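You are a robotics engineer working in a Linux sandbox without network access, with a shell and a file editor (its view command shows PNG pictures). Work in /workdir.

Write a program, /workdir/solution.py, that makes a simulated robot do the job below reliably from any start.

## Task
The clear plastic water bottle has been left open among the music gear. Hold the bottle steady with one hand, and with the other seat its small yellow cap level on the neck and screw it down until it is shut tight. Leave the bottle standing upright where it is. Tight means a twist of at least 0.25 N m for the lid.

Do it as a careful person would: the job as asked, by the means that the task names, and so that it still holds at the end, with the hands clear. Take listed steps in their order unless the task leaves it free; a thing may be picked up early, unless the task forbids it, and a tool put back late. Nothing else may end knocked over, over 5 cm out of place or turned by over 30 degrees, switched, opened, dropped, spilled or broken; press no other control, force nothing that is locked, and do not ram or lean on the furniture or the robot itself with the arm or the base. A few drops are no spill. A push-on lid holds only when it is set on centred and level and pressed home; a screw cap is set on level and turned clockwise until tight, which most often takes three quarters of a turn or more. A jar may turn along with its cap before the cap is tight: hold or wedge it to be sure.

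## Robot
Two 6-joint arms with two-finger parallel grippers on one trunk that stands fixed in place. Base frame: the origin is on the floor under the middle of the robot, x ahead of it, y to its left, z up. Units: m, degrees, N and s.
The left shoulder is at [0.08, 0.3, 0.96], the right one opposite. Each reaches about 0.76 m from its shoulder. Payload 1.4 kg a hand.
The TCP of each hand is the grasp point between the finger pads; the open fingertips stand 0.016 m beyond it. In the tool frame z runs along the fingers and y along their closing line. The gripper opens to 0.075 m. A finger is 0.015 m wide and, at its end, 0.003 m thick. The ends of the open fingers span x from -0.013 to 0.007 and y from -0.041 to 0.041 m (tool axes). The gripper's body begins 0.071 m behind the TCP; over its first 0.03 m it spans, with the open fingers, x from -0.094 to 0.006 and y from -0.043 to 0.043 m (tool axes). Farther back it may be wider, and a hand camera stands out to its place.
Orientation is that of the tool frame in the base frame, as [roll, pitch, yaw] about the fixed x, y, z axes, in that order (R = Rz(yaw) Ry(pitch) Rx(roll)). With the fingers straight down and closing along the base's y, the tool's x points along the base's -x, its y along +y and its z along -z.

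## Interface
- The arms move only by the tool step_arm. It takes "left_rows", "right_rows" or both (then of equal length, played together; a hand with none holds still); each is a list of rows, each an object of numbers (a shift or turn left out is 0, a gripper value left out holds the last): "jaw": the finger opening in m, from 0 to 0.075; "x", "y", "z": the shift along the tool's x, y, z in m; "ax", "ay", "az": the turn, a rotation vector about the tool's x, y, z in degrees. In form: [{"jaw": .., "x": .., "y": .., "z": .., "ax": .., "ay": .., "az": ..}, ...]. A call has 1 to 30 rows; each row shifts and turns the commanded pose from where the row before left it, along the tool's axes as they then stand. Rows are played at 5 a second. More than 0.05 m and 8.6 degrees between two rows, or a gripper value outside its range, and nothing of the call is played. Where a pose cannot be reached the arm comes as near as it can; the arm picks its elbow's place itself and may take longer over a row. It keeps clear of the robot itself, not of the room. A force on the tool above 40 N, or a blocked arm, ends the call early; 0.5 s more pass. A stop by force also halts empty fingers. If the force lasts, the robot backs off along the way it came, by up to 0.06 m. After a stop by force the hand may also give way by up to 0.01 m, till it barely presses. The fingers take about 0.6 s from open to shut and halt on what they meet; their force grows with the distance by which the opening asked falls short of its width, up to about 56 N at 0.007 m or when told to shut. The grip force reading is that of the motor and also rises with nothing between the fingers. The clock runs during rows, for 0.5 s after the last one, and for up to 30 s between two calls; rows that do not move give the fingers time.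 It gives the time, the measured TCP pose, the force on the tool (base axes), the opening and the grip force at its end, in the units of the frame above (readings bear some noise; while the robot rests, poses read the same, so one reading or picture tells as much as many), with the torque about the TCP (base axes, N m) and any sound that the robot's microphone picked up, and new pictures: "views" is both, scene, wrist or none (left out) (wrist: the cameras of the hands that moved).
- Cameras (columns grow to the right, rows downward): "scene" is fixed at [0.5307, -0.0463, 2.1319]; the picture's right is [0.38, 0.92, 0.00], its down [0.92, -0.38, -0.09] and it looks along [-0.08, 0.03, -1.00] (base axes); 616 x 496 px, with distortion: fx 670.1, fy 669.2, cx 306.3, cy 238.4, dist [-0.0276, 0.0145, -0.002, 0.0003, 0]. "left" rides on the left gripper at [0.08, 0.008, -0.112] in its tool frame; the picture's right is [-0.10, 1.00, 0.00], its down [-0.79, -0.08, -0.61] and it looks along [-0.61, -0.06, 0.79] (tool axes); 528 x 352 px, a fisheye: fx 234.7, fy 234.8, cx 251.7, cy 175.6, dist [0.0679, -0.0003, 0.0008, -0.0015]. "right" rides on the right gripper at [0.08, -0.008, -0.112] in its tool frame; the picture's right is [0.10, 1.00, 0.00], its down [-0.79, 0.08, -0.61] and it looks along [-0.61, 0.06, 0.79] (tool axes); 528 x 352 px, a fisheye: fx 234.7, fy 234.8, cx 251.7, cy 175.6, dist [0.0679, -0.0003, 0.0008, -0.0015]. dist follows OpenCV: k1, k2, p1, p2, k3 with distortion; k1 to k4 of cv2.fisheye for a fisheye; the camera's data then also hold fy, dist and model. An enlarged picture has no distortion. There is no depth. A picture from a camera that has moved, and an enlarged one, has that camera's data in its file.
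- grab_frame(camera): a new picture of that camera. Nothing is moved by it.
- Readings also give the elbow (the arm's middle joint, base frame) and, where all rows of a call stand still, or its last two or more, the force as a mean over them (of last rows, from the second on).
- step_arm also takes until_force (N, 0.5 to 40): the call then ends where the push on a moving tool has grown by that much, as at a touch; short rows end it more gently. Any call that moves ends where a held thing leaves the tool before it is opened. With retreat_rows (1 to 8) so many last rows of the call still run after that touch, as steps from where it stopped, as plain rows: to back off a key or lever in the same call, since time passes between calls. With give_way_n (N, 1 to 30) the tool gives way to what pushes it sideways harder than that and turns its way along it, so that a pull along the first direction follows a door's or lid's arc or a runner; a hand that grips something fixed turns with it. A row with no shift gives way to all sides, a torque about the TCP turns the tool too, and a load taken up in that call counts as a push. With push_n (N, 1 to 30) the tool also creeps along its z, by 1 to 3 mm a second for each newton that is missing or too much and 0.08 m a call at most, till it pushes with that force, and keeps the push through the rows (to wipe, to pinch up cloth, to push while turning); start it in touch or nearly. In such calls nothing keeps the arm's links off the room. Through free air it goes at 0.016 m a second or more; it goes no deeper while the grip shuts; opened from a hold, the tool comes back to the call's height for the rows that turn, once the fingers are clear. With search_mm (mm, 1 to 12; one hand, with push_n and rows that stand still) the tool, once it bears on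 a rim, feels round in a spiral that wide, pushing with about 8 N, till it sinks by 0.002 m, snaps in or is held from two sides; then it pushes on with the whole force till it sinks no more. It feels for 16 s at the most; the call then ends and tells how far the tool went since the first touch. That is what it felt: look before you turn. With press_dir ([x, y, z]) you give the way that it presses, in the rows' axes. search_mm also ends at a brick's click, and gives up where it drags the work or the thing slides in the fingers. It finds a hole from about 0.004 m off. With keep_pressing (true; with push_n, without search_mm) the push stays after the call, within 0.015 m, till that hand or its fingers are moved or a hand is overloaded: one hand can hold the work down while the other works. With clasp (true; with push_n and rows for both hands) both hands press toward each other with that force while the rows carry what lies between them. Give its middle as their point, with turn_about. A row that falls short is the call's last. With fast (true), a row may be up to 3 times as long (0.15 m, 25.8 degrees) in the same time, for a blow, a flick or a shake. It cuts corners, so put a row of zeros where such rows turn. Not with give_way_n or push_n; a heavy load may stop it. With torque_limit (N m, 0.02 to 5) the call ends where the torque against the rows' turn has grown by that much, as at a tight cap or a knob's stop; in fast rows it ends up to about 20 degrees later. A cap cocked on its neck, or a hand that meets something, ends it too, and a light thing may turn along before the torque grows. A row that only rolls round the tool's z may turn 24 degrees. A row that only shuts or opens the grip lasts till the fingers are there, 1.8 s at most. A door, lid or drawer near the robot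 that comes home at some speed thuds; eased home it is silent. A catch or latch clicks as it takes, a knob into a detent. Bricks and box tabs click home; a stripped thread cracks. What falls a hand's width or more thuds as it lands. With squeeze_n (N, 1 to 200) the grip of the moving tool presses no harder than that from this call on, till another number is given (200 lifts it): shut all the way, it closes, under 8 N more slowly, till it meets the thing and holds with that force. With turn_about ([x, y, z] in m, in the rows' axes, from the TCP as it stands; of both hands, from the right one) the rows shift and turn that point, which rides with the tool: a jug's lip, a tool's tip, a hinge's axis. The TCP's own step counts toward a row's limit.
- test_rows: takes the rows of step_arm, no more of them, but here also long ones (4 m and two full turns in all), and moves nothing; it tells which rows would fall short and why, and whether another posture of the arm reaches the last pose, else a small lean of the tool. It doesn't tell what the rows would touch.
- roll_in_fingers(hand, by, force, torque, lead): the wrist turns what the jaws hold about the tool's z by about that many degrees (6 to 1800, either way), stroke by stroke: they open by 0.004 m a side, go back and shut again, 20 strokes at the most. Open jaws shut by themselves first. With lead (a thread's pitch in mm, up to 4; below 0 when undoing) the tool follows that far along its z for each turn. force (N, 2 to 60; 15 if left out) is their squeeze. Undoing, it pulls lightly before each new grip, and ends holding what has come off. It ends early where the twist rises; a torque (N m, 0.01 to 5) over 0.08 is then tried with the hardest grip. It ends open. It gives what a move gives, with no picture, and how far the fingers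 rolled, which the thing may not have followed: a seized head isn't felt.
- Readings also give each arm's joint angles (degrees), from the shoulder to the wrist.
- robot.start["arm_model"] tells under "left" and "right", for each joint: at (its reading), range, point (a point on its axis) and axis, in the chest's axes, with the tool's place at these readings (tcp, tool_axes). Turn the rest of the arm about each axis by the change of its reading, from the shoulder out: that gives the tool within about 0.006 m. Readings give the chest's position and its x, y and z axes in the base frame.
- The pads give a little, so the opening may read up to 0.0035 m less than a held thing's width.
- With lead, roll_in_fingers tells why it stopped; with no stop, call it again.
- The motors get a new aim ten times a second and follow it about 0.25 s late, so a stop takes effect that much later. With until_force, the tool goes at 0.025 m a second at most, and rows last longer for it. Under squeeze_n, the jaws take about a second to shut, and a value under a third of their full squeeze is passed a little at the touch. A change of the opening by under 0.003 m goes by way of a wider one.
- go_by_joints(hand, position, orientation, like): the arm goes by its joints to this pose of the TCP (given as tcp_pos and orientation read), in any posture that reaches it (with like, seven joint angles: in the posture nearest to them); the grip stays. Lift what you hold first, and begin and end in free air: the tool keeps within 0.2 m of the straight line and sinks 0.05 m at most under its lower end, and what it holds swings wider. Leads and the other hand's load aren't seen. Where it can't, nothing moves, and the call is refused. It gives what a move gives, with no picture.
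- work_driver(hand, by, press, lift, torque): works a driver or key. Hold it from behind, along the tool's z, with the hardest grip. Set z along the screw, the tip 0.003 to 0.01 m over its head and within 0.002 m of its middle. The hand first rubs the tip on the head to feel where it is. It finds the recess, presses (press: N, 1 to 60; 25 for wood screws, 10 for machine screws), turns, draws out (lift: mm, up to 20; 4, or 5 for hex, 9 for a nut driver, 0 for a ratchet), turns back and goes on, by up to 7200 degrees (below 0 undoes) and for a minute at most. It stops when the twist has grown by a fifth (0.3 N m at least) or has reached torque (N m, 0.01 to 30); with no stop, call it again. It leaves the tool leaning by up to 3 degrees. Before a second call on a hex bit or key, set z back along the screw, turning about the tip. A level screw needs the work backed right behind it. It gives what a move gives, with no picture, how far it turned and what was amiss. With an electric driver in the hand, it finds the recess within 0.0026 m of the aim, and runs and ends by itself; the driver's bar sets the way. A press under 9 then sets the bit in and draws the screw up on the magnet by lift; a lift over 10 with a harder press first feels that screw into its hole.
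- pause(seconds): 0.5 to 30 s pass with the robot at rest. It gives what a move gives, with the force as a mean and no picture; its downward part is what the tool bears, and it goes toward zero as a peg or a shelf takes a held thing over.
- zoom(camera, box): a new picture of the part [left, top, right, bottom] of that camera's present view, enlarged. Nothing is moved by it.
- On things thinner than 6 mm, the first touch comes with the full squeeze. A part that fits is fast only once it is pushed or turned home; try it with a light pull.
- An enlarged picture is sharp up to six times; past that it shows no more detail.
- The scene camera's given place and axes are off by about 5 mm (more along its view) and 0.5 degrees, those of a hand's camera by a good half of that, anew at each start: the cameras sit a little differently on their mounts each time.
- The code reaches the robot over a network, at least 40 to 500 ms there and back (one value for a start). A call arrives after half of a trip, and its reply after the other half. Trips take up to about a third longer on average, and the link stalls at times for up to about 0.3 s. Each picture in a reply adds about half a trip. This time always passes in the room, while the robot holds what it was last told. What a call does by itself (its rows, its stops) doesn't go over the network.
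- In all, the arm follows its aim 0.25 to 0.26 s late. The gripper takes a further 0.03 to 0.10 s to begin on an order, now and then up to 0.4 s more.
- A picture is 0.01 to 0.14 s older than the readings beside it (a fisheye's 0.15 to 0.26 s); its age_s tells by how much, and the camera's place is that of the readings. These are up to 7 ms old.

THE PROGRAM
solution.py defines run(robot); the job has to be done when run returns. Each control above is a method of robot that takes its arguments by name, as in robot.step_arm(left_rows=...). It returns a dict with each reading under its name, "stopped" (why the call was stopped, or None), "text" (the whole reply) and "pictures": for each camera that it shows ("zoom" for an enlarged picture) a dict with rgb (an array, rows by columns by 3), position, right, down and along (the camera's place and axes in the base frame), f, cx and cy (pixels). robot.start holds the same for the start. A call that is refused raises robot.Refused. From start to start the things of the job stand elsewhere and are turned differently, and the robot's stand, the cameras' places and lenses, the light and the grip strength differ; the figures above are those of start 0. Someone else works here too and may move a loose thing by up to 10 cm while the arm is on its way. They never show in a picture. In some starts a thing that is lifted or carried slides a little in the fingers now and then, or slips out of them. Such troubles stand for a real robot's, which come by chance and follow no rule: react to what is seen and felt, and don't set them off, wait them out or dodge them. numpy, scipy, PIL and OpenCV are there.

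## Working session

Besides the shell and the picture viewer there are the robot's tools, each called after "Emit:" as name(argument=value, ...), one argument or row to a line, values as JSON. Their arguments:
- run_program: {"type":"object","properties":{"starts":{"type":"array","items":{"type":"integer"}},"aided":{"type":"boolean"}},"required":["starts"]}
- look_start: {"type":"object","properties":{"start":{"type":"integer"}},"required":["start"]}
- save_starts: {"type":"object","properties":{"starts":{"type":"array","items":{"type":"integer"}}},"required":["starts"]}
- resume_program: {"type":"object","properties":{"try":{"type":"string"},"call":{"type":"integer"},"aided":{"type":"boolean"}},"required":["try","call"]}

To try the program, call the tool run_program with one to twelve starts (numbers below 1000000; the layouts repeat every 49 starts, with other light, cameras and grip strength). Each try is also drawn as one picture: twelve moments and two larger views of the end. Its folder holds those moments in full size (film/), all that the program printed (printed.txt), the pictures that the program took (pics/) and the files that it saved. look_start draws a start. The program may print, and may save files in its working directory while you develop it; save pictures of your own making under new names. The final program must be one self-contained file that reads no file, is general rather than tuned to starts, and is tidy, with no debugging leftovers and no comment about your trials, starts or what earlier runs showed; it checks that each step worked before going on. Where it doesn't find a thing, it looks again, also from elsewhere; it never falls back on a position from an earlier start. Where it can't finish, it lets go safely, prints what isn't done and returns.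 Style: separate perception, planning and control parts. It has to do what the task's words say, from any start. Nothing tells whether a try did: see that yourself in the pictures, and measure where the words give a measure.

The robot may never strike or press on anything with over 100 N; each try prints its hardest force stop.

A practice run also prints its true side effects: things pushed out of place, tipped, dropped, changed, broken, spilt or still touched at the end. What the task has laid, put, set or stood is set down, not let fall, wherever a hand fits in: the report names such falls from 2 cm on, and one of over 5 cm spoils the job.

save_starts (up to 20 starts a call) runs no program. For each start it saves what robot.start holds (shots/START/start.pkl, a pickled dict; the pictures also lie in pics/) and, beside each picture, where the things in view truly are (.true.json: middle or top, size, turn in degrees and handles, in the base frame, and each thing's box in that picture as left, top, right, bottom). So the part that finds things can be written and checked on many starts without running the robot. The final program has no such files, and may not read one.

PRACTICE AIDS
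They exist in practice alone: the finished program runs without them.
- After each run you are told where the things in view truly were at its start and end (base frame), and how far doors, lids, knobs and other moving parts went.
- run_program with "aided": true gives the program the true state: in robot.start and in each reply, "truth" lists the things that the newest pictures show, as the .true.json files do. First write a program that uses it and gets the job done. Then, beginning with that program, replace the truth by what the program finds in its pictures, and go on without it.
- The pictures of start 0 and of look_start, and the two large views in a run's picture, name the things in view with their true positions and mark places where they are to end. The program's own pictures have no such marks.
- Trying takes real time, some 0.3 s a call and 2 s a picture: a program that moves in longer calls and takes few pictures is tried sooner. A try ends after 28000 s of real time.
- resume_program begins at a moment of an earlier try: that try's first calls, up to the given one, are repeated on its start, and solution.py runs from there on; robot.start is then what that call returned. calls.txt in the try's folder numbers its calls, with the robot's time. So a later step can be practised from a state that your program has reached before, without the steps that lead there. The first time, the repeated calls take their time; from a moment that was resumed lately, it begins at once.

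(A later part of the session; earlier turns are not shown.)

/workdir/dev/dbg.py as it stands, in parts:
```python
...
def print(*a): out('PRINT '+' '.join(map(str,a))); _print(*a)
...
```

```bash
cd /workdir && cat src/a_head.py src/c_kin.py src/d_plan.py
```

```text
"""Screw the yellow cap onto the water bottle: one hand holds the bottle, the other caps it."""
from contextlib import suppress
from dataclasses import dataclass, replace
from functools import cached_property, partial
from itertools import product

import cv2
import numpy as np
from scipy import ndimage
from scipy.spatial.transform import Rotation

UP = np.array([0.0, 0.0, 1.0])
HANDS = ("left", "right")

# Sizes in m. Heights on the bottle count from its foot, those on the cap from its open rim.
TABLE_Z = 0.75
BOTTLE_RADIUS = 0.032
LABEL_RADIUS, LABEL_LOW, LABEL_HIGH = 0.0316, 0.0654, 0.114
RING_RADIUS, RING_LOW, RING_HIGH = 0.0155, 0.198, 0.2023
LIP_HEIGHT, ROUND_NECK, RIM_SEATED, RIM_TIGHT = 0.213, 0.211, 0.2066, 0.2035
CAP_RADIUS, CAP_HEIGHT = 0.016, 0.013
CAP_PROFILE = ((0.0156, 0.0), (0.0159, 0.0006), (0.0156, 0.0105), (0.0150, 0.0122), (0.0138, 0.0130))
SEARCH_X, SEARCH_Y = (0.25, 0.85), (-0.35, 0.35)
# A finger's outline from its back round the tip to its pad: tool x, y beyond the pad's face, and z.
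FINGER_CORNERS = np.array([[6.8, 17.6, -37.7], [6.2, 7.5, -12.3], [6.0, 2.65, 15.8], [4.9, 0.2, 15.6],
                           [-5.0, 0.0, 15.2], [-17.6, 0.0, 1.0], [-48.0, 2.1, -32.7]]) / 1000


# ---------------------------------------------------------------- geometry

def unit(v):
    return v / np.linalg.norm(v, axis=-1, keepdims=True)


def turn(rotvec):
    return Rotation.from_rotvec(rotvec).as_matrix()


def rotvec_of(matrix):
    return Rotation.from_matrix(matrix).as_rotvec()


def turn_between(a, b):
    """The shortest turn that takes direction a to direction b."""
    axis = np.cross(a, b)
    size = np.linalg.norm(axis)
    return np.eye(3) if size < 1e-9 else turn(axis / size * np.arctan2(size, a @ b))


def angle_between(a, b):
    return np.degrees(np.arctan2(np.linalg.norm(np.cross(a, b)), a @ b))


def heading(azimuth):
    return np.array([np.cos(np.radians(azimuth)), np.sin(np.radians(azimuth)), 0.0])


def azimuth_of(v):
    return np.degrees(np.arctan2(v[1], v[0]))


def tool_axes(azimuth, lean):
    """Tool axes with a level closing line and the fingers leaning from the plumb line toward the azimuth."""
    ahead, s, c = heading(azimuth), np.sin(np.radians(lean)), np.cos(np.radians(lean))
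    return np.column_stack([-c * ahead - s * UP, heading(azimuth + 90), s * ahead - c * UP])


@dataclass
class Pose:
    """A place and a set of axes."""
    p: np.ndarray
    R: np.ndarray

    def __matmul__(self, other):
        return Pose(self.point(other.p), self.R @ other.R)

    def point(self, local):
        return self.p + np.asarray(local) @ self.R.T

    def inverse(self):
        return Pose(-self.R.T @ self.p, self.R.T)

    def moved(self, shift):
        return Pose(self.p + shift, self.R)

    def spun(self, about, degrees):
        """This pose turned round the axis of another."""
        return about @ Pose(np.zeros(3), turn(np.radians(degrees) * UP)) @ about.inverse() @ self

    def toward(self, other, share):
        return Pose(self.p + share * (other.p - self.p), turn(share * rotvec_of(other.R @ self.R.T)) @ self.R)

    def gap_to(self, other):
        """Distance in m and angle in degrees."""
        return np.linalg.norm(other.p - self.p), np.degrees(np.linalg.norm(rotvec_of(other.R @ self.R.T)))

    @property
    def axis(self):
        return self.R[:, 2]


def line(start, end, stride, swing):
    """Poses from one to the other, at most stride (m) and swing (degrees) apart, without the first."""
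    distance, angle = start.gap_to(end)
    count = max(1, int(np.ceil(max(distance / stride, angle / swing))))
    return [start.toward(end, (i + 1) / count) for i in range(count)]


def upright(place, axis=UP):
    """The pose of a round thing with this foot and axis."""
    return Pose(np.array(place, float), turn_between(UP, axis))


# ---------------------------------------------------------------- planning: the arm's model

BASES = {"left": np.array([0.06, 0.3, 0.96]), "right": np.array([0.06, -0.3, 0.96])}
SHOULDER_OUT, UPPER_ARM, FOREARM, WRIST_LINK = 0.02, 0.264, 0.2523, 0.0739
WRIST_TO_TCP = np.array([0.044, 0.0, 0.1663])
# The joints, in degrees: swing, shoulder, elbow bend, wrist pitch, wrist yaw, roll.
JOINT_LOW = np.array([-140.0, -85.0, 0.0, -70.0, -85.0, -115.0])
JOINT_HIGH = np.array([140.0, 115.0, 158.0, 99.0, 85.0, 115.0])


def arm_chain(hand, joints):
    """The places of the elbow and of the wrist's pitch joint, and the tool's pose."""
    swing, shoulder, elbow, pitch, yaw, roll = np.radians(joints)
    out = heading(joints[0])
    angles = np.cumsum([shoulder, elbow, pitch])
    links = np.array([UPPER_ARM, FOREARM, WRIST_LINK])[:, None] * (np.outer(np.sin(angles), out) + np.outer(np.cos(angles), UP))
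    places = BASES[hand] + SHOULDER_OUT * out + np.cumsum(links, axis=0)
    R = turn(swing * UP) @ Rotation.from_euler("YXZ", [angles[2], yaw, roll]).as_matrix()
    return places[0], places[1], Pose(places[2] + R @ WRIST_TO_TCP, R)


def joints_for(hand, pose):
    """The joint angles for a tool pose, or None if it lies beyond the arm's length."""
    wrist = pose.p - pose.R @ WRIST_TO_TCP - BASES[hand]
    swing = np.arctan2(wrist[1], wrist[0])
    c, s = np.cos(swing), np.sin(swing)
    R = np.array([[c, s, 0], [-s, c, 0], [0, 0, 1]]) @ pose.R
    slope = np.arctan2(R[0, 2], R[2, 2]) % (2 * np.pi)
    out = np.hypot(*wrist[:2]) - SHOULDER_OUT - WRIST_LINK * np.sin(slope)
    up = wrist[2] - WRIST_LINK * np.cos(slope)
    cosine = (out ** 2 + up ** 2 - UPPER_ARM ** 2 - FOREARM ** 2) / (2 * UPPER_ARM * FOREARM)
    if abs(cosine) > 1:
        return None
    elbow = np.arccos(cosine)
    shoulder = np.arctan2(out, up) - np.arctan2(FOREARM * np.sin(elbow), UPPER_ARM + FOREARM * cosine)
    return np.degrees([swing, shoulder, elbow, slope - shoulder - elbow, -np.arcsin(R[1, 2]), np.arctan2(R[1, 0], R[1, 1])])


def turns_to(hand, joints, point, goal):
    """The small turns of the swing, the shoulder and the wrist's pitch that bring a point of the tool to the goal."""
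    steps, place = np.eye(6)[[0, 1, 3]], arm_chain(hand, joints)[2].point(point)
    slopes = np.column_stack([arm_chain(hand, joints + step)[2].point(point) - place for step in steps])
    return np.linalg.solve(slopes, goal - place) @ steps


def slack(hand, pose):
    """How far, in m, a tool pose lies inside what the arm can do; below 0 it lies outside."""
    joints = joints_for(hand, pose)
    if joints is None:
        return -0.05
    to_stretch = (UPPER_ARM + FOREARM) * (1 - np.cos(np.radians(joints[2]) / 2))
    to_stops = np.delete(np.append(joints - JOINT_LOW, JOINT_HIGH - joints), 2).min()
    return float(min(to_stretch - 0.003, 0.003 * to_stops))


# ---------------------------------------------------------------- planning: poses and room

TIP = np.array([0.0065, 0.0, 0.016])
TIP_OVER_RIM = 0.0028
PINCH_OPENING, LOOSE_OPENING, WIDE_OPENING = 0.044, 0.055, 0.075
HOLD_LEAN, HOLD_HEIGHT, HOLD_RUN_UP = 80.0, 0.1, 0.06
LOOK_LIFT, SLIDE_LIFT = 0.05, 0.01
TRAVEL_Z = TABLE_Z + LIP_HEIGHT + 0.07
AMPLE, ENOUGH, SCANT = 0.03, 0.012, -0.012
HANDS_APART, FAIR_STROKE, LONGEST_STROKE = 62.0, 25.0, 70.0
PICK_LEANS, TURN_LEANS = (45.0, 50.0, 54.0), (54.0, 50.0, 58.0, 62.0)
# Posts for the left hand, as x, y, inward azimuth and lean; the right hand's are their mirror images.
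LOOKOUTS = ((0.36, 0.25, 45, 40), (0.47, 0.28, 65, 45), (0.32, 0.14, 20, 28), (0.5, 0.2, 20, 32))


def other(hand):
    return HANDS[1 - HANDS.index(hand)]


def side_of(hand):
    return 1 if hand == "left" else -1


def natural_azimuth(hand, place):
    return azimuth_of(place - BASES[hand])


def lookout_pose(hand, post):
    """Poses high over the desk and out of the other arm's way; the first is also the hand's place of rest."""
    x, y, azimuth, lean = LOOKOUTS[post]
    return Pose(np.array([x, side_of(hand) * y, TRAVEL_Z + 0.04]), tool_axes(-side_of(hand) * azimuth, lean))


def within_reach(hand, pose):
    """The pose, drawn toward the shoulder as far as is needed."""
    inward = -heading(natural_azimuth(hand, pose.p))
    poses = [pose.moved(back * inward) for back in np.arange(0.0, 0.15, 0.01)]
    return next((pose for pose in poses if slack(hand, pose) >= ENOUGH), pose)


def waiting_pose(hand, foot, lean):
    """Beside the bottle and over it, out of the way of the hand that comes to hold it."""
    azimuth = natural_azimuth(hand, foot)
    place = foot + 0.09 * heading(azimuth + 90 * side_of(hand))
    return within_reach(hand, Pose(np.append(place[:2], TRAVEL_Z), tool_axes(azimuth, lean)))


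@dataclass
class Pinch:
    """A way to pinch the cap by its flanks. A bank tips the hand sideways; a short pinch ends before the cap's axis."""
    hand: str
    azimuth: float
    lean: float
    bank: float = 0.0
    short: float = -0.001

    def pose(self, cap, lift=0.0):
        ahead = heading(self.azimuth)
        R = cap.R @ turn(np.radians(self.bank) * ahead) @ tool_axes(self.azimuth, self.lean)
        height = lift + TIP_OVER_RIM + 0.00022 * abs(self.bank)
        return Pose(cap.point(height * UP - self.short * ahead) - R @ TIP, R)


def between_pads(cap, tool):
    """The cap's pose as the pads allow it: free to tip about their closing line, which becomes its y axis, and no more."""
    y = tool.R[:, 1]
    z = unit(cap.axis - (cap.axis @ y) * y)
    return Pose(cap.point(CAP.height * UP) - CAP.height * z, np.column_stack([np.cross(y, z), y, z]))


def placing(tool, grasp, goal):
    """The pose nearest in bearing to the tool's that brings the cap, held as it is, to the goal's place and axis."""
    R = turn_between(tool.R @ grasp.axis, goal.axis) @ tool.R
    return Pose(goal.p - R @ grasp.p, R)


def hold_pose(bottle, azimuth, back=0.0, lift=0.0):
    """The tool's pose for holding the bottle by its label, or behind and above that."""
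    return bottle @ Pose((HOLD_HEIGHT + lift) * UP + (0.002 - back) * heading(azimuth), tool_axes(azimuth, HOLD_LEAN))


def hand_balls():
    """Balls that cover a hand that is open for the cap: rows of x, y, z and radius in the tool frame."""
    side = PINCH_OPENING / 2
    half = [(0.0, side, 0.012, 0.004), (0.0, side, -0.012, 0.008), (-0.02, side, -0.012, 0.008)]
    half += [(x, side + 0.008, -0.038, 0.010) for x in (-0.003, -0.02, -0.04)]
    half += [(x, side + 0.018, -0.062, 0.012) for x in (-0.006, -0.025, -0.044, -0.06)]
    half += [(x, 0.03, -0.086, 0.015) for x in (-0.008, -0.03, -0.055, -0.08)]
    middle = [(-0.044, 0.0, -0.12, 0.035), (-0.044, 0.0, -0.166, 0.04), (-0.1, 0.0, -0.166, 0.035),
              (0.03, 0.0, -0.12, 0.022), (0.082, 0.0, -0.115, 0.028)]
    return np.array(half + middle + [(x, -y, z, r) for x, y, z, r in half])


HAND_BALLS = hand_balls()


def bottle_room(hand, pose, foot):
    """The least distance between the bottle and a pinching hand with its forearm."""
    balls = np.column_stack([pose.point(HAND_BALLS[:, :3]), HAND_BALLS[:, 3]])
    joints = joints_for(hand, pose)
    if joints is not None:
        elbow, wrist, _ = arm_chain(hand, joints)
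        balls = np.vstack([balls, np.column_stack([np.linspace(elbow, wrist, 9), np.full(9, 0.038)])])
    out, up = np.hypot(*(balls[:, :2] - foot[:2]).T), balls[:, 2] - foot[2]
    gaps = [np.hypot(np.maximum(out - radius, 0), np.maximum(up - height, 0))
            for radius, height in ((BOTTLE_RADIUS, 0.15), (0.026, 0.175), (0.018, LIP_HEIGHT))]
    return float(np.min(np.min(gaps, axis=0) - balls[:, 3]))


# ---------------------------------------------------------------- planning: choices

def best_of(choices, worth):
    """The worth of the best choice, and that choice."""
    return max(((worth(choice), choice) for choice in choices), key=lambda pair: pair[0], default=(-1.0, None))


def azimuths(hand, place, step):
    return natural_azimuth(hand, place) + np.arange(-60, 61, step)


def plan_hold(hand, foot):
    """The azimuth from which this hand takes the bottle, well to its own side."""
    natural, bottle = natural_azimuth(hand, foot), upright(foot)

    def worth(azimuth):
        poses = [hold_pose(bottle, azimuth, back) for back in (0.0, HOLD_RUN_UP)]
        return min(*(slack(hand, pose) for pose in poses), AMPLE) - 0.0001 * abs(side_of(hand) * (natural - azimuth) - 20)

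    return best_of(natural - side_of(hand) * np.arange(0, 51, 5), worth)


def longest_stroke(hand, tool, neck, hold_azimuth, least):
    """How far a tool pose can be swung clockwise round the neck with the least slack given, and from which pose on."""
    def swung(azimuth):
        return tool.spun(neck, azimuth - azimuth_of(tool.axis))

    free = [azimuth for azimuth in azimuths(hand, neck.p, 2.5)
            if side_of(hand) * (hold_azimuth - azimuth) >= HANDS_APART and slack(hand, swung(azimuth)) >= least]
    free.sort(key=lambda azimuth: abs(azimuth - natural_azimuth(hand, neck.p)))
    free = free[:int(LONGEST_STROKE / 2.5) + 1]
    return (max(free) - min(free), swung(max(free))) if free else (-1.0, None)


def plan_stroke(hand, tools, neck, hold_azimuth):
    """The longest stroke with any of these tool poses; the arm is stretched no farther than a fair stroke needs."""
    for least in (0.018, 0.012, 0.006, 0.0):
        angle, start = max((longest_stroke(hand, tool, neck, hold_azimuth, least) for tool in tools), key=lambda pair: pair[0])
        if angle >= FAIR_STROKE:
            break
    return angle, start


def capping_margin(hand, lean, foot):
    """How well this hand can put a cap on the bottle while the other one holds it."""
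    over_neck = Pinch(hand, natural_azimuth(hand, foot), lean).pose(upright(foot), LIP_HEIGHT + 0.012)
    return min(slack(hand, over_neck), plan_hold(other(hand), foot)[0] + ENOUGH)


def spots_round(place):
    return [place + far * heading(azimuth) for far in (0.035, 0.06, 0.085, 0.11, 0.135) for azimuth in range(0, 360, 15)]


@dataclass
class Desk:
    """The places of the cap and the bottle, and how the readings of each hand shift and tilt the cap, as far as is known."""
    cap: np.ndarray
    foot: np.ndarray
    errors: dict

    @cached_property
    def able(self):
        """The hands and leans that can cap the bottle: for each hand those that do so with ease, or else the best one."""
        ways = {(hand, lean): capping_margin(hand, lean, self.foot) for hand in HANDS for lean in PICK_LEANS}
        least = max(min(max(ways.values()), 1.5 * ENOUGH), -0.003)
        return [(hand, lean) for (hand, lean), worth in ways.items()
                if worth >= least and (worth >= AMPLE or worth == max(ways[hand, each] for each in PICK_LEANS))]

    def margin(self, pinch, place):
        """What a pinch has to spare in reach and in room beside the bottle. Less reach will do: it is checked on the way."""
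        reach = slack(pinch.hand, pinch.pose(self.errors.get(pinch.hand, upright(np.zeros(3))).moved(place)))
        if reach < -0.001:
            return -1.0
        return min(3 * reach, reach + 0.008, bottle_room(pinch.hand, pinch.pose(upright(place)), self.foot))

    def best_pinch(self, pinches, place):
        def worth(pinch):
            flaws = (pinch.bank != 0) + (pinch.short > 0)
            sideways = abs(pinch.azimuth - natural_azimuth(pinch.hand, place))
            liking = 0.00002 * sideways + 0.0001 * abs(pinch.lean - 53) + 0.002 * flaws
            return min(self.margin(pinch, place), ENOUGH if flaws else AMPLE) - liking

        return best_of(pinches, worth)

    def plan_pick(self, place, step=2.5):
        """The best full and level pinch by a hand that can go on to cap the bottle."""
        pinches = [Pinch(hand, azimuth, lean) for hand, lean in self.able for azimuth in azimuths(hand, place, step)]
        return self.best_pinch(pinches, place)

    def plan_shift(self):
        """The best pinch of any kind, by either hand, that holds the cap well enough to shift it."""
        kinds = product(HANDS, (-12, 0, 12), (-0.001, 0.004))
        return self.best_pinch([Pinch(hand, azimuth, 54.5, bank, short) for hand, bank, short in kinds
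                                for azimuth in azimuths(hand, self.cap, 2.5)], self.cap)

    def plan_spot(self, pinch, is_clear):
        """A clear spot to which this pinch can shift the cap, and where a good pinch is easy; or None."""
        here = self.margin(pinch, self.cap)

        def worth(spot):
            way = np.linspace(self.cap, spot, 9)[1:]
            if not is_clear(way):
                return -1.0
            margins = [self.margin(pinch, place) for place in way]
            if min(margins) < min(here - 0.002, ENOUGH) or margins[-1] < min(here + 0.004, ENOUGH):
                return -1.0
            return min(self.plan_pick(spot, 10)[0], 0.026) - 0.03 * np.linalg.norm(spot - self.cap)

        worth_there, spot = best_of(spots_round(self.cap), worth)
        return spot if worth_there > SCANT else None

    def plan_return(self, pinch, is_clear):
        """A spot for the held cap: the place that it came from unless that leaves the hand too little room."""
        def worth(spot):
            return min(self.margin(pinch, spot), ENOUGH) - 0.03 * np.linalg.norm(spot - self.cap)

        return best_of([self.cap, *(spot for spot in spots_round(self.cap) if is_clear(spot[None]))], worth)[1]

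    def plan_approach(self, pinch, place):
        """A pose at travelling height and one just over the place; the line between them keeps off the bottle."""
        ahead, aside = heading(pinch.azimuth), heading(pinch.azimuth + 90)

        def nearby(pose, backs, sides):
            return [pose.moved(side * aside - back * ahead) for back in backs for side in sides]

        def worth(pose, origin, way):
            reach = min(slack(pinch.hand, pose), 0.02) + 0.02
            room = min(bottle_room(pinch.hand, step, self.foot) for step in way)
            return min(reach, room, 0.04) - 0.05 * np.hypot(*(pose.p - origin.p)[:2])

        over = pinch.pose(upright(place), LOOK_LIFT)
        _, low = best_of(nearby(over, (0.0, 0.012, 0.025), np.linspace(-0.03, 0.03, 7)), lambda pose: worth(pose, over, [pose]))
        above = low.moved((TRAVEL_Z - low.p[2]) * UP)
        _, high = best_of(nearby(above, (0.0, 0.03, 0.06, 0.09, 0.12), np.linspace(-0.06, 0.06, 5)),
                          lambda pose: worth(pose, above, line(low, pose, 0.04, 90)))
        return high, low
```

```bash
cd /workdir && cat runs/041_start20/trace.txt | cut -c1-220 | head -150; cat dev/sum.sh
```

```text
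  1   1.0 anchored [0.1 0.2 0.0]
  4   7.3 rest [0.0 -0.1 -0.1]
  5   7.3 calibrated left 1.000 [0.6 -0.1 -1.4]
  7  12.3 anchored [0.0 0.0 0.0]
 10  18.6 rest [0.0 0.3 -0.1]
 11  18.6 calibrated right 0.960 [0.6 4.5 -5.4]
 14  22.2 sight scene cap_outline 0.958 [658.0 -86.0 750.0] [659.5 -88.7 677.6] [658.5 -86.7 750.0]
 14  22.2 survey cap [658.5 -86.7 750.0] | w[582 -117 856] y126 t0 l[651 -85 756] y-45 t0
 16  22.2 sight scene ring_outline 0.985 [595.0 -123.5 750.0] [588.2 -117.5 768.7] [588.6 -117.0 750.0]
 16  22.2 survey bottle [588.6 -117.0 750.0] | w[582 -117 856] y126 t0 l[651 -85 756] y-45 t0
 16  22.2 plan -0.015 Pinch(right az-33 l54 b0)
 17  22.2 sight scene cap_outline 0.992 [658.5 -86.7 750.0] [659.5 -88.6 681.0] [658.5 -86.7 750.0]
 19  28.7 rest [0.0 -0.1 0.1]
 20  28.7 sight left cap_outline 0.887 [658.5 -86.7 750.0] [661.1 -93.8 770.5] [655.4 -87.6 750.0]
 22  31.9 rest [0.1 0.0 0.1]
 23  31.9 sight right cap_outline 0.317 [658.5 -86.7 750.0] [640.8 -64.2 732.6] [648.0 -58.8 750.0]
 24  31.9 shift -0.006 Pinch(left az-35 l54 b-12) [658.5 -1.7 750.0]
 25  31.9 sight scene ring_outline 0.984 [588.6 -117.0 750.0] [588.2 -117.9 768.9] [588.6 -116.9 750.0]
 26  31.9 sight right label_outline 0.755 [588.6 -117.0 750.0] [575.7 -122.8 753.1] [574.8 -125.2 750.0]
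 28  39.5 sight scene ring_outline 0.985 [588.2 -117.9 768.9] [587.3 -120.4 769.9] [588.6 -116.9 750.0]
 29  43.5 low       l p[648.4 -39.3 822.2] e[0.9 1.0 5.8]  F[-13 7 2] T[-0.04 -0.05 0.05] g43.9 el35
 30  43.5 sight scene ring_outline 0.985 [588.2 -117.9 768.9] [587.4 -120.6 769.4] [588.6 -116.9 750.0]
 31  45.8 rest [0.3 -0.1 0.4]
 32  47.2 rest [0.0 -0.1 0.0]
 33  47.2 fit cap_outline 0.887 [651.6 -93.0 762.7] [-7.0 -6.3 4.7] [-4.4 1.2]
 33  47.2 replan 0.008 Pinch(left az-47 l54 b-12) slack 0.005
 35  53.0 rest [0.0 0.0 0.1]
 36  53.0 fit cap_outline 0.893 [655.5 -95.1 764.2] [3.9 -2.1 1.4] [-4.6 1.3]
 36  53.0 replan 0.007 Pinch(left az-45 l54 b-12) slack 0.004
 38  57.5 rest [-0.1 -0.1 -0.2]
 39  57.5 fit cap_side_outline 0.862 [652.9 -94.5 763.5] [-2.6 0.6 -0.7] [-4.0 0.2]
 39  57.5 replan 0.008 Pinch(left az-47 l54 b-12) slack 0.004
 41  61.8 rest [0.0 0.1 -0.1]
 42  61.8 fit cap_side_outline 0.553 [654.7 -92.0 764.8] [1.8 2.5 1.3] [-4.5 0.8]
 42  61.8 replan 0.008 Pinch(left az-47 l54 b-12) slack 0.004
 44  66.3 at cap    l p[646.3 -79.4 783.5] e[-0.9 -1.5 -3.2] miss[-0.1 0.4 -0.1] 0.1 F[8 -5 -2] T[0.04 0.06 0.08] g43.9 el18
 46  70.7 TRUTH lid [0.651, -0.085, 0.756] -> [0.642, -0.095, 0.756] tilt 0
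 46  70.7 pinched   l p[648.6 -81.7 790.1] e[2.3 -2.3 9.6]  F[-9 4 1] T[-0.07 -0.10 0.02] g0.0 el17
 46  70.7 PRINT Setback: the fingers missed the cap.
 59  91.7 sight scene cap_outline 0.992 [647.5 -99.5 750.0] [648.1 -101.3 684.5] [647.8 -99.0 750.0]
 59  91.7 survey cap [647.8 -99.0 750.0] | w[582 -117 856] y126 t0 l[640 -97 756] y-49 t0
 61  91.7 sight scene ring_outline 0.984 [595.0 -125.0 750.0] [587.3 -117.4 768.3] [588.6 -117.0 750.0]
 61  91.7 survey bottle [588.6 -117.0 750.0] | w[582 -117 856] y126 t0 l[640 -97 756] y-49 t0
 61  91.7 plan -0.016 Pinch(right az59 l54 b0)
 62  91.7 sight scene cap_outline 0.983 [647.8 -99.0 750.0] [648.1 -101.7 680.7] [647.7 -99.2 750.0]
 64  98.1 rest [0.2 0.0 0.2]
 65  98.1 sight left cap_outline 0.842 [647.8 -99.0 750.0] [650.1 -107.6 770.0] [644.8 -101.5 750.0]
 67 101.3 rest [0.0 0.1 -0.3]
 68 101.3 sight right cap_outline 0.315 [647.8 -99.0 750.0] [634.1 -67.6 739.0] [638.6 -64.3 750.0]
 69 101.3 shift -0.009 Pinch(left az-52 l54 b-12) [647.8 11.0 750.0]
 70 101.3 sight scene ring_outline 0.985 [588.6 -117.0 750.0] [588.0 -117.9 769.0] [588.6 -116.9 750.0]
 71 101.3 sight right label_outline 0.753 [588.6 -117.0 750.0] [574.9 -122.0 753.3] [574.0 -124.5 750.0]
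 73 109.3 sight scene ring_outline 0.985 [588.0 -117.9 769.0] [586.4 -120.7 769.9] [588.6 -116.9 750.0]
 74 113.6 low       l p[631.3 -60.7 815.0] e[-1.1 1.4 1.3]  F[-12 6 1] T[-0.07 -0.10 -0.07] g44.2 el16
 75 113.6 sight scene ring_outline 0.985 [588.0 -117.9 769.0] [586.9 -121.0 769.6] [588.6 -116.9 750.0]
 76 115.9 rest [1.8 -0.9 4.1]
 77 117.4 rest [0.0 -0.1 0.1]
 78 117.4 fit cap_outline 0.800 [645.7 -109.2 763.1] [-2.1 -10.2 5.1] [-4.7 2.0]
 78 117.4 replan -0.006 Pinch(left az-50 l54 b-12) slack 0.001
 80 122.3 rest [0.0 0.0 0.0]
 81 122.3 fit cap_outline 0.828 [648.0 -109.8 763.9] [2.3 -0.6 0.9] [-3.7 0.8]
 81 122.3 replan -0.009 Pinch(left az-46 l54 b-12) slack -0.000
 83 127.0 rest [0.4 -0.5 1.0]
 84 128.5 rest [0.0 0.0 0.0]
 85 128.5 fit cap_side_outline 0.687 [644.5 -109.6 763.5] [-3.5 0.2 -0.4] [-3.6 1.2]
 85 128.5 replan -0.007 Pinch(left az-48 l54 b-12) slack 0.000
 87 133.0 rest [0.0 0.0 -0.2]
 88 133.0 fit cap_side_outline 0.842 [643.9 -108.9 763.2] [-0.6 0.6 -0.3] [-4.1 0.8]
 88 133.0 replan -0.007 Pinch(left az-48 l54 b-12) slack 0.001
 97 148.3 at cap    l p[638.3 -96.6 785.0] e[3.6 5.0 -4.1] miss[2.3 0.2 2.7] 0.5 F[13 -6 -5] T[0.06 0.05 -0.03] g44.2 el14
 99 151.5 pinched   l p[639.4 -96.0 785.3] e[1.1 0.6 3.3]  F[-11 6 2] T[-0.02 -0.06 -0.03] g31.4 el14
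101 158.1 TRUTH lid [0.64, -0.093, 0.764] -> [0.643, 0.01, 0.765] tilt 4
102 160.0 set down  l p[640.9 13.9 783.3] e[3.1 -1.0 12.0] miss[1.5 -0.1 -2.0] 0.4 F[-8 2 4] T[0.08 0.03 0.05] g30.7 el50
110 172.3 sight scene cap_outline 0.908 [655.0 7.0 750.0] [655.0 9.4 705.5] [654.6 7.7 750.0]
110 172.3 survey cap [654.6 7.7 750.0] | w[581 -119 856] y124 t0 l[646 9 756] y-48 t0
112 172.3 sight scene ring_outline 0.982 [595.0 -128.0 750.0] [587.2 -120.9 768.1] [588.0 -119.6 750.0]
112 172.3 survey bottle [588.0 -119.6 750.0] | w[581 -119 856] y124 t0 l[646 9 756] y-48 t0
112 172.3 plan 0.030 Pinch(right az17 l54 b0)
113 172.3 sight scene ring_outline 0.985 [588.0 -119.6 750.0] [587.1 -120.8 767.7] [588.0 -119.7 750.0]
114 178.1 rest [-0.3 0.0 -0.2]
115 178.1 sight left label_outline 0.794 [588.0 -119.6 750.0] [583.0 -113.6 771.6] [572.9 -108.2 750.0]
117 182.8 sight scene ring_outline 0.984 [587.1 -120.8 767.7] [586.5 -123.9 769.1] [588.0 -119.6 750.0]
118 186.9 low       r p[645.0 15.1 818.4] e[-1.8 0.6 4.1]  F[-7 -4 1] T[-0.02 0.05 -0.02] g43.9 el43
119 186.9 sight scene ring_outline 0.985 [587.1 -120.8 767.7] [585.8 -123.6 768.6] [588.0 -119.6 750.0]
120 189.2 rest [0.1 -0.1 0.1]
121 189.2 fit cap_outline 0.900 [648.3 11.9 753.1] [-6.3 4.2 -4.9] [-0.4 -2.0]
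121 189.2 replan 0.030 Pinch(right az17 l54 b0) slack 0.045
123 194.1 rest [0.0 -0.1 0.0]
124 194.1 fit cap_outline 0.957 [648.6 11.8 754.3] [0.4 -0.1 1.1] [-0.1 -2.0]
124 194.1 replan 0.030 Pinch(right az17 l54 b0) slack 0.044
126 198.6 rest [-0.1 0.0 -0.1]
127 198.6 fit cap_side_outline 0.778 [655.1 13.0 751.4] [6.5 1.1 -2.9] [1.8 -1.5]
127 198.6 replan 0.030 Pinch(right az17 l54 b0) slack 0.038
129 203.1 rest [0.1 0.0 0.1]
130 203.1 fit cap_side_outline 0.825 [654.1 12.7 752.8] [-1.1 -0.3 1.5] [0.5 -1.6]
130 203.1 replan 0.030 Pinch(right az17 l54 b0) slack 0.039
132 207.1 at cap    r p[646.8 9.6 770.9] e[1.7 3.0 10.0] miss[0.5 -0.1 0.7] 0.3 F[-4 -2 2] T[0.03 -0.02 0.02] g43.9 el47
134 210.5 pinched   r p[647.8 10.5 772.2] e[1.0 0.9 4.2]  F[-2 -0 1] T[0.01 0.00 -0.05] g30.4 el47
135 212.0 TRUTH lid [0.646, 0.009, 0.757] -> [0.638, 0.004, 0.77] tilt 1
136 213.8 TRUTH lid [0.638, 0.004, 0.77] -> [0.64, 0.005, 0.802] tilt 1
141 226.2 rest [0.0 -0.2 -0.1]
142 226.2 fit ring_outline 0.864 [599.9 -131.2 769.2] [11.9 -11.5 9.2] [-5.6 1.6]
143 230.5 run-up    l p[561.8 -79.4 863.9] e[0.4 2.0 1.8] miss[1.8 -0.4 -0.4] 0.2 F[-4 3 4] T[0.08 0.02 0.02] g74.6 el83
144 231.9 rest [0.1 -0.9 0.7]
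145 233.4 rest [0.0 -0.1 0.0]
146 233.4 fit bottle_outline 0.822 [580.8 -120.2 763.1] [-19.1 11.0 -6.1] [-4.5 -0.1]
147 237.4 run-up    l p[549.4 -84.4 859.1] e[-0.0 0.3 -6.8] miss[-1.1 -0.6 -2.0] 0.5 F[-1 2 1] T[-0.02 -0.05 -0.06] g74.6 el84
148 238.9 rest [0.0 0.0 0.3]
149 238.9 fit bottle_outline 0.818 [580.3 -121.3 765.1] [-0.5 -1.1 2.0] [-4.4 0.1]
151 243.7 at bottle l p[573.8 -123.6 865.9] e[0.6 1.4 7.0] miss[0.3 -0.6 1.0] 0.3 F[-4 3 3] T[0.01 -0.06 -0.05] g74.6 el70
153 247.1 holding   l p[574.2 -123.2 866.1] e[0.4 0.4 0.2]  F[0 -0 -0] T[0.05 0.04 -0.02] g61.1 el70
153 247.1 stroke 70.000 az 74 lean 54 slack 22
156 253.4 rest [-0.1 0.0 -0.1]
157 253.4 fit ring_outline 0.901 [572.7 -113.5 749.1] [-15.4 -5.7 -3.8] [2.3 -0.2]
158 253.4 fit cap_side_outline 0.878 [572.9 -133.5 995.9] [-1.8 -4.0 -0.8] [0.1 -1.4]
158 253.4 neck [-9.5 -19.3 246.7] [-2.1 -1.3] h [15.2 0.1 13.3] | w[581 -119 856] y124 t0 l[573 -138 1002] y11 t1
158 253.4 stroke 67.500 az 72 lean 55 slack 21
162 262.3 line up   r p[583.1 -117.5 998.1] e[0.0 -0.4 -6.1] miss[1.2 -1.4 1.0] 0.5 F[1 0 -0] T[-0.01 -0.02 -0.01] g30.4 el32
163 263.8 rest [0.0 0.0 0.1]
164 263.8 fit ring_outline 0.911 [574.8 -115.6 750.7] [2.1 -2.1 1.5] [1.9 -0.3]
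165 263.8 fit cap_side_outline 0.894 [582.9 -115.4 978.3] [-0.1 0.1 0.2] [1.8 -0.2]
165 263.8 neck [0.6 1.3 227.8] [-0.1 0.1] h [15.0 0.2 13.2] | w[581 -119 856] y124 t0 l[583 -117 983] y8 t1
166 267.4 line up   r p[582.5 -118.7 989.5] e[-0.5 1.5 -7.9] miss[0.2 0.1 -0.9] 0.3 F[7 1 1] T[-0.03 0.09 -0.09] g30.4 el35
167 268.9 rest [0.0 0.0 0.0]
168 268.9 fit ring_outline 0.969 [575.5 -116.2 750.9] [0.8 -0.6 0.2] [1.8 -0.3]
169 268.9 fit cap_side_outline 0.927 [582.0 -117.1 969.8] [-0.2 -0.5 0.2] [2.1 -0.1]
169 268.9 neck [-0.4 0.4 219.0] [0.3 0.2] h [15.2 0.3 12.7] | w[581 -119 856] y124 t0 l[582 -118 974] y8 t2
169 268.9 SNAP
170 272.1 aiming -0.06 0.63 0.16
171 273.5 aiming -0.07 0.78 -0.31
172 274.9 aiming -0.02 1.01 -0.06
173 279.1 seated    r p[583.5 -118.5 977.7] e[0.0 0.6 11.2]  F[-2 -0 2] T[-0.19 -0.09 -0.02] g30.4 el35
174 280.6 rest [0.0 0.0 0.0]
175 280.6 fit ring_outline 0.893 [576.0 -115.1 750.2] [0.5 1.1 -0.7] [2.0 -0.3]
176 280.6 fit cap_side_outline 0.861 [583.0 -116.4 957.6] [0.3 0.6 -0.4] [2.1 -2.9]
176 280.6 neck [-0.3 -0.1 207.6] [0.1 -2.5] h [15.1 0.1 13.4] | w[582 -119 857] y125 t0 l[583 -118 963] y8 t1
177 283.8   turn 8 T[-0.01 0.04 0.09] F[8 -1 2] g30.4 H[-0.04 0.01 0.03]
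178 285.4   turn 15 T[0.01 0.09 0.13] F[5 -0 2] g30.4 H[-0.06 -0.01 -0.01]
179 287.0   turn 22 T[0.03 -0.01 0.09] F[6 -0 2] g30.4 H[0.01 0.01 -0.01]
180 288.6   turn 30 T[0.05 0.03 0.10] F[6 0 1] g30.4 H[-0.06 0.02 0.01]
181 290.2   turn 38 T[0.09 0.08 0.11] F[4 1 0] g30.4 H[-0.03 0.02 0.04]
182 291.8   turn 45 T[0.03 0.02 0.16] F[5 1 1] g30.4 H[-0.06 0.04 -0.01]
183 293.4   turn 52 T[0.08 0.09 0.15] F[6 2 1] g30.4 H[-0.03 -0.04 0.08]
184 295.0   turn 60 T[0.17 -0.10 0.08] F[-6 -4 -2] g30.4 H[-0.13 -0.03 -0.05]
185 296.6   turn 68 T[0.17 -0.09 0.10] F[-4 -2 -0] g30.4 H[-0.01 0.04 -0.01]
188 301.4 rest [0.0 0.1 0.0]
189 301.4 fit ring_outline 0.837 [582.4 -112.0 751.2] [3.8 1.9 1.4] [0.5 -1.0]
190 301.4 fit cap_side_outline 0.992 [584.5 -115.9 957.3] [0.4 -0.1 -1.5] [0.4 -1.4]
190 301.4 neck [0.4 -0.2 206.1] [-0.1 -0.3] h [16.5 -0.3 12.6] | w[582 -119 857] y124 t0 l[582 -118 962] y-59 t0
190 301.4 stroke 70.000 az 75 lean 54 slack 24
#!/bin/bash
# sum.sh RUN [starts...]
cd /workdir; r=$1; shift
for d in $( [ $# -gt 0 ] && for s in "$@"; do echo runs/${r}_start$s; done || ls -d runs/${r}_start*); do echo "== $d"
grep -h ' plan \|shift\|PRINT\|TEXT\|STOP' $d/trace.txt | cut -c1-170
grep -h TRUTH $d/trace.txt | grep -v 'lid.*0\.7[6-9][0-9]*\] tilt [0-9]$\|lid.*0\.8[0-9]*\] tilt [0-9]$'
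echo -n "  min support: "; for o in cap_outline ring_outline cap_side_outline bottle_outline; do echo -n "$o $(grep -h " fit $o" $d/trace.txt | awk '{print $5}' | sort -n | head -1) "; done
echo " lineups $(grep -c 'line up' $d/trace.txt) presses $(grep -c ' seated' $d/trace.txt)"
echo -n "  twist: "; grep '  turn' $d/trace.txt | tail -8 | sed 's/.*turn \([0-9]*\) T\[[^ ]* [^ ]* \([^]]*\)\].*/\1:\2/' | tr '\n' ' '; echo "n=$(grep -c '  turn' $d/trace.txt)"; grep ' neck ' $d/trace.txt | tail -1
done
```

```bash
cd /workdir && cat runs/041_start20/trace.txt | cut -c1-220 | sed -n 150,260p
```

```text
190 301.4 stroke 70.000 az 75 lean 54 slack 24
193 314.7 rest [0.0 -0.1 0.0]
194 314.7 fit ring_outline 0.891 [576.6 -114.4 750.1] [-6.1 -2.2 -1.1] [1.6 -0.6]
195 314.7 fit cap_side_outline 0.992 [581.7 -117.9 956.6] [-0.5 -1.5 0.4] [1.2 -0.5]
195 314.7 neck [-0.5 -1.5 206.5] [-0.4 0.1] h [13.5 2.4 16.6] | w[582 -119 857] y124 t0 l[582 -119 962] y-59 t0
196 318.0 at cap    r p[581.0 -125.9 973.6] e[-0.1 1.2 3.8] miss[1.0 -0.0 0.0] 0.1 F[-1 2 0] T[-0.06 0.06 -0.04] g55.1 el35
198 321.2 pinched   r p[580.1 -125.2 970.5] e[-0.9 0.6 -0.1]  F[-10 2 0] T[0.03 -0.09 0.04] g30.7 el35
199 322.8   turn 8 T[-0.13 0.19 0.11] F[7 -0 2] g30.7 H[0.09 0.06 -0.01]
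200 324.4   turn 16 T[-0.02 0.11 0.10] F[4 -0 1] g30.7 H[0.09 0.03 -0.04]
201 326.0   turn 23 T[0.09 0.07 0.11] F[6 -0 1] g30.7 H[-0.06 -0.03 -0.02]
202 327.6   turn 31 T[0.11 0.00 0.08] F[5 0 1] g30.7 H[0.01 -0.04 -0.02]
203 329.2   turn 39 T[0.13 0.01 0.07] F[2 -1 0] g30.7 H[-0.03 0.00 -0.06]
204 330.8   turn 47 T[0.08 0.00 0.07] F[4 1 1] g30.7 H[0.04 0.08 0.00]
205 332.4   turn 54 T[0.07 0.06 0.07] F[5 1 2] g30.7 H[-0.02 0.00 0.02]
206 334.0   turn 62 T[0.27 -0.15 0.11] F[-5 -2 -1] g30.7 H[-0.04 -0.02 -0.04]
207 335.6   turn 70 T[0.20 -0.18 0.10] F[-4 -4 -0] g30.7 H[-0.10 -0.01 -0.03]
210 340.6 rest [0.0 0.0 0.0]
211 340.6 fit ring_outline 0.817 [582.3 -113.3 751.4] [3.4 0.2 1.4] [0.3 -1.0]
212 340.6 fit cap_side_outline 0.976 [584.1 -116.9 957.0] [0.6 0.0 -1.0] [-1.2 -1.6]
212 340.6 neck [0.6 -0.0 205.6] [-1.6 -0.6] h [7.7 -0.2 13.4] | w[582 -119 857] y124 t0 l[582 -118 962] y-129 t0
212 340.6 stroke 70.000 az 74 lean 54 slack 25
215 354.3 rest [0.1 -0.2 0.3]
216 354.3 fit ring_outline 0.938 [577.0 -114.6 750.3] [-5.9 -1.3 -1.2] [1.5 -0.5]
217 354.3 fit cap_side_outline 0.976 [582.1 -117.4 955.8] [-0.2 -1.0 0.0] [1.1 -0.2]
217 354.3 neck [-0.2 -1.0 205.6] [-0.3 0.3] h [12.8 2.8 18.4] | w[582 -119 857] y124 t0 l[582 -119 962] y-129 t0
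226 368.6 at cap    r p[580.5 -124.8 979.9] e[0.3 -1.4 -2.2] miss[0.2 0.5 6.7] 0.5 F[-1 0 -2] T[0.00 -0.02 0.01] g54.5 el35
226 368.6 PRINT Setback: the hand does not get to the cap.
238 392.7 survey cap None | w[582 -119 856] y124 t0 l[582 -119 961] y-129 t0
241 401.2 rest [0.1 -0.1 0.1]
242 401.2 fit ring_outline 0.738 [600.5 -132.0 769.0] [12.5 -12.4 9.0] [-5.7 1.7]
243 405.4 run-up    l p[561.0 -79.4 863.1] e[-0.8 2.6 1.5] miss[0.6 0.2 -0.8] 0.1 F[-6 3 3] T[-0.04 0.00 0.00] g74.9 el83
244 406.9 rest [-0.1 -0.4 0.3]
245 408.4 rest [0.0 -0.1 0.1]
246 408.4 fit bottle_outline 0.767 [580.6 -119.8 763.1] [-19.9 12.2 -5.9] [-4.4 -0.2]
247 412.5 run-up    l p[549.7 -83.2 857.2] e[0.3 1.2 -8.9] miss[-0.8 0.2 -4.0] 0.6 F[5 -3 -4] T[0.06 0.06 -0.11] g74.9 el84
248 414.0 rest [-0.1 0.0 -0.2]
249 414.0 fit bottle_outline 0.752 [579.9 -120.5 765.1] [-0.7 -0.7 2.0] [-4.3 -0.0]
251 418.9 at bottle l p[573.2 -122.5 866.4] e[0.1 1.8 7.5] miss[-0.2 -0.2 1.5] 0.4 F[-4 4 2] T[-0.03 -0.07 -0.05] g74.9 el70
253 422.1 holding   l p[574.1 -122.1 867.4] e[0.9 0.4 1.0]  F[1 -0 0] T[-0.05 -0.03 -0.01] g61.1 el70
253 422.1 stroke 70.000 az 74 lean 54 slack 22
256 428.4 rest [0.0 0.1 -0.2]
257 428.4 fit ring_outline 0.906 [572.6 -111.2 749.5] [-15.5 -3.5 -3.5] [2.3 -0.7]
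258 428.4 fit cap_side_outline 0.824 [579.8 -116.2 955.4] [-1.1 -2.3 -0.5] [2.6 0.8]
258 428.4 neck [-1.0 -2.3 206.1] [0.3 1.6] h [38.8 -0.3 53.1] | w[581 -119 856] y124 t0 l[581 -119 961] y-129 t0
258 428.4 stroke 70.000 az 76 lean 54 slack 20
260 435.3 rest [0.0 0.1 -0.1]
261 435.3 fit ring_outline 0.900 [575.6 -112.1 750.0] [4.1 1.4 0.5] [1.5 -0.6]
262 435.3 fit cap_side_outline 0.992 [580.6 -114.9 955.3] [-0.3 -0.6 -0.7] [1.3 -0.1]
262 435.3 neck [-0.2 -0.6 205.4] [-0.2 0.5] h [11.1 0.3 19.1] | w[581 -119 856] y124 t0 l[581 -119 961] y-129 t0
264 440.2 at cap    r p[578.6 -123.3 973.3] e[0.4 -2.0 -7.9] miss[-0.3 -0.4 -0.1] 0.2 F[-8 -1 -3] T[0.03 -0.04 0.04] g54.5 el35
266 444.0 pinched   r p[579.4 -123.9 969.7] e[0.8 -0.6 -0.6]  F[-0 0 -1] T[0.06 0.05 0.07] g30.4 el36
267 445.7   turn 8 T[-0.07 0.22 0.14] F[11 -0 3] g30.4 H[0.06 -0.04 0.02]
268 447.3   turn 16 T[-0.07 0.01 0.09] F[6 -1 2] g30.4 H[-0.02 0.09 -0.06]
269 448.9   turn 23 T[0.08 0.13 0.08] F[6 0 2] g30.4 H[-0.07 -0.01 0.00]
270 450.5   turn 31 T[-0.06 -0.06 0.08] F[4 -0 1] g30.4 H[-0.01 0.11 -0.07]
271 452.1   turn 39 T[0.03 0.01 0.09] F[6 -0 1] g30.4 H[-0.04 0.00 -0.01]
272 453.7   turn 47 T[0.06 -0.06 0.10] F[3 -2 -1] g30.4 H[0.02 0.07 -0.06]
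273 455.3   turn 54 T[-0.01 0.01 0.10] F[6 0 2] g30.4 H[0.14 0.03 0.02]
274 456.9   turn 62 T[0.24 -0.06 0.08] F[0 -2 0] g30.4 H[-0.07 0.03 0.00]
275 458.5   turn 70 T[0.23 -0.08 0.13] F[1 -1 0] g30.4 H[-0.09 0.02 -0.03]
278 463.6 rest [0.0 0.0 0.0]
279 463.6 fit ring_outline 0.832 [581.9 -113.7 751.5] [2.3 -1.0 1.6] [0.2 -1.0]
280 463.6 fit cap_side_outline 0.992 [583.9 -117.1 955.8] [1.4 0.1 -1.0] [0.6 -1.4]
280 463.6 neck [1.4 0.1 204.4] [0.4 -0.4] h [7.1 -0.4 13.8] | w[581 -119 857] y124 t0 l[581 -119 961] y160 t0
280 463.6 stroke 70.000 az 74 lean 54 slack 26
283 477.4 rest [0.1 -0.3 0.2]
284 477.4 fit ring_outline 0.930 [576.4 -115.1 750.2] [-6.9 -1.5 -1.3] [1.4 -0.5]
285 477.4 fit cap_side_outline 1.000 [581.1 -117.6 954.9] [-0.2 -0.6 0.3] [1.1 -0.2]
285 477.4 neck [-0.2 -0.6 204.7] [-0.3 0.4] h [12.9 3.9 18.4] | w[581 -119 857] y124 t0 l[581 -119 961] y160 t0
293 490.7 at cap    r p[579.0 -126.7 971.7] e[-0.1 -0.2 -6.5] miss[-0.3 -1.1 -0.3] 0.2 F[4 1 1] T[-0.02 0.03 -0.04] g54.5 el38
295 494.3 pinched   r p[579.0 -126.1 969.6] e[-0.0 0.6 1.0]  F[-0 2 2] T[-0.02 0.05 0.04] g30.7 el38
296 495.9   turn 8 T[-0.05 0.16 0.08] F[7 0 3] g30.7 H[0.03 0.01 -0.04]
297 497.5   turn 16 T[-0.02 0.12 0.07] F[6 -0 1] g30.7 H[0.15 0.13 -0.07]
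298 499.1   turn 23 T[0.02 0.29 0.13] F[9 1 3] g30.7 H[-0.08 -0.06 0.01]
299 500.7   turn 31 T[0.35 0.12 0.05] F[6 -0 1] g30.7 H[-0.09 -0.05 0.06]
300 502.3   turn 39 T[0.23 0.08 0.16] F[5 0 1] g30.7 H[-0.03 0.09 -0.11]
301 503.9   turn 47 T[0.27 0.10 0.32] F[6 -1 2] g30.7 H[-0.12 0.10 -0.21]
302 505.4   turn 54 T[0.34 0.07 0.40] F[5 -0 1] g30.7 H[-0.18 0.08 -0.29]
303 507.0   turn 62 T[0.23 -0.15 0.47] F[2 -1 0] g30.7 H[-0.20 0.15 -0.41]
304 508.6   turn 70 T[0.20 -0.12 0.81] F[-4 -4 0] g30.7 H[-0.14 0.12 -0.60]
307 512.9 rest [0.0 0.0 -0.1]
308 512.9 fit ring_outline 0.875 [579.7 -114.6 751.5] [2.6 -4.6 1.5] [-0.0 0.1]
309 512.9 fit cap_side_outline 0.976 [581.1 -114.2 955.2] [1.5 0.2 -1.0] [-0.7 -0.5]
309 512.9 neck [1.5 0.2 203.7] [-0.7 -0.6] h [7.1 -2.4 14.2] | w[580 -119 857] y123 t1 l[579 -116 961] y96 t1
320 540.8 PRINT The cap is screwed on tight.
321 540.8 sight scene ring_outline 0.977 [588.0 -119.6 750.0] [574.3 -128.2 712.0] [586.0 -123.0 750.0]
321 540.8 PRINT The bottle stands free.
```

```bash
cd /workdir && cat dev/dbg.py | head -120; python3 - <<'E'
import pickle,numpy as np
L=pickle.load(open('runs/041_start20/log.pkl','rb'))
print(type(L),len(L)); print(L[217].keys() if isinstance(L[217],dict) else L[217])
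E
```

```text
import pickle,sys
np.set_printoptions(precision=1,suppress=True,linewidth=200)
LOG=[]; LINES=[]; NOW={'truth':{}, 'clock':0,'n':0,'said':''}; STOP_AT_TROUBLE=False
def fmt(a,n=1): return '['+' '.join('%.*f'%(n,x) for x in np.ravel(a))+']'
def out(s): LINES.append('%3d %5.1f %s'%(NOW['n'],NOW['clock'],s))
def tr():
    return ' | '+' '.join('%s%s y%.0f t%d'%(k[0],fmt(np.array(t['centre'])*1e3,0),t['yaw'],t['tilt']) for k,t in NOW['truth'].items())
def say(*a,true=False):
    out(' '.join(fmt(x*1e3) if isinstance(x,np.ndarray) else '%.3f'%x if isinstance(x,float) else 'Pinch(%s az%.0f l%.0f b%.0f)'%(x.hand,x.azimuth,x.lean,x.bank) if isinstance(x,Pinch) else str(x) for x in a)+(tr() if true else ''))
def rep(A,tag,T=None):
    j=joints_for(A.hand,A.pose)
    out('%-9s %s p%s e%s %s F%s T%s g%.1f el%.0f'%(tag,A.hand[0],fmt(A.pose.p*1e3),fmt((A.pose.p-A.aim.p)*1e3),'miss%s %.1f'%(fmt((A.pose.p-T.p)*1e3),A.pose.gap_to(T)[1]) if T else '',fmt(A.reading('contact_force'),0),fmt(A.reading('torque'),2),A.gap*1e3,-1 if j is None else j[2]))
def turned(job,angle):
    A=job.capper; r=A.link.readings; h=job.holder.hand
    out('  turn %.0f T%s F%s g%.1f H%s'%(angle,fmt(A.reading('torque'),2),fmt(r[A.hand+'_contact_force'],0),A.gap*1e3,fmt(r[h+'_torque'],2)))
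LEADS=[]
def leads(A,was,path,press):
    js=[joints_for(A.hand,x) for x in ([was]+list(path))[-2:]+[A.aim,A.pose,was]]
    if all(j is not None for j in js): LEADS.append((NOW['n'],A.hand,press,len(path),*js,A.reading('contact_force'),A.reading('torque')))
SNAPS={}
def enc(x):
    if isinstance(x,Pose): return 'Pose(np.array(%r),np.array(%r))'%(x.p.tolist(),x.R.tolist())
    if isinstance(x,np.ndarray): return 'np.array(%r)'%x.tolist()
    if isinstance(x,Pinch): return 'Pinch(%r,%r,%r,%r,%r)'%(x.hand,float(x.azimuth),float(x.lean),float(x.bank),float(x.short))
    if isinstance(x,dict): return '{'+','.join('%r:%s'%(k,enc(v)) for k,v in x.items())+'}'
    if isinstance(x,(list,tuple)): return '['+','.join(map(enc,x))+']'
    return repr(x.item() if isinstance(x,np.generic) else x)
def snap(job):
    SNAPS[NOW['n']]=enc({'job':{k:v for k,v in vars(job).items() if k not in('arms','cameras','scene','watch')},'arms':{h:{k:getattr(a,k) for k in('aim','jaw','way_in')} for h,a in job.arms.items()},'mount':{h:c.mount_error for h,c in job.cameras.items()}})
    out('SNAP')
def restore(robot,S):
    pics={n:robot.grab_frame(camera=n)['pictures'][n] for n in('scene','left','right')}
    robot.start={**robot.pause(seconds=.5),'pictures':pics}
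    job=Job(robot); vars(job).update(S['job'])
    for h in HANDS: vars(job.arms[h]).update(S['arms'][h]); job.cameras[h].mount_error=S['mount'][h]
    return job
class Spy:
    def __init__(s,r): s._r=r; s.start=r.start; s.Refused=r.Refused; s.note(r.start,'start')
    def note(s,r,name):
        NOW['clock']=r.get('clock',NOW['clock'])
        for t in r.get('truth',[]):
            if t['name'] in('lid','water bottle'):
                old=NOW['truth'].get(t['name'])
                if old and np.linalg.norm(np.subtract(old['centre'],t['centre']))>.012 and t['centre'][2]<.87: out('TRUTH %s %s -> %s tilt %s'%(t['name'],old['centre'],t['centre'],t['tilt']))
                NOW['truth'][t['name']]=t
        if r.get('pictures'):
            LOG.append((str(NOW['n']),{'pictures':{k:{**p,'rgb':cv2.imencode('.png',np.ascontiguousarray(p['rgb']))[1]} for k,p in r['pictures'].items()},'truth':r.get('truth')}))
        if r.get('stopped'): out('STOPPED '+r['stopped'][:200])
        for l in r.get('text','').split('\n'):
            if any(w in l.lower() for w in('sound','thud','crack','click','short','near as')): out('TEXT '+l[:200])
    def __getattr__(s,name):
        def call(**k):
            r=getattr(s._r,name)(**k); NOW['n']+=1; s.note(r,name); return r
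        return call
_run=run; _print=print
def print(*a): out('PRINT '+' '.join(map(str,a))); _print(*a)
def run(robot):
    try: _run(Spy(robot))
    finally:
        open('trace.txt','w').write('\n'.join(LINES)+'\n'); pickle.dump(SNAPS,open('snaps.pkl','wb')); pickle.dump(LEADS,open('leads.pkl','wb')); pickle.dump(LOG,open('log.pkl','wb')); _print('calls',NOW['n'],'clock',NOW['clock'])
<class 'list'> 85Traceback (most recent call last):
  File "<stdin>", line 3, in <module>
IndexError: list index out of range
```

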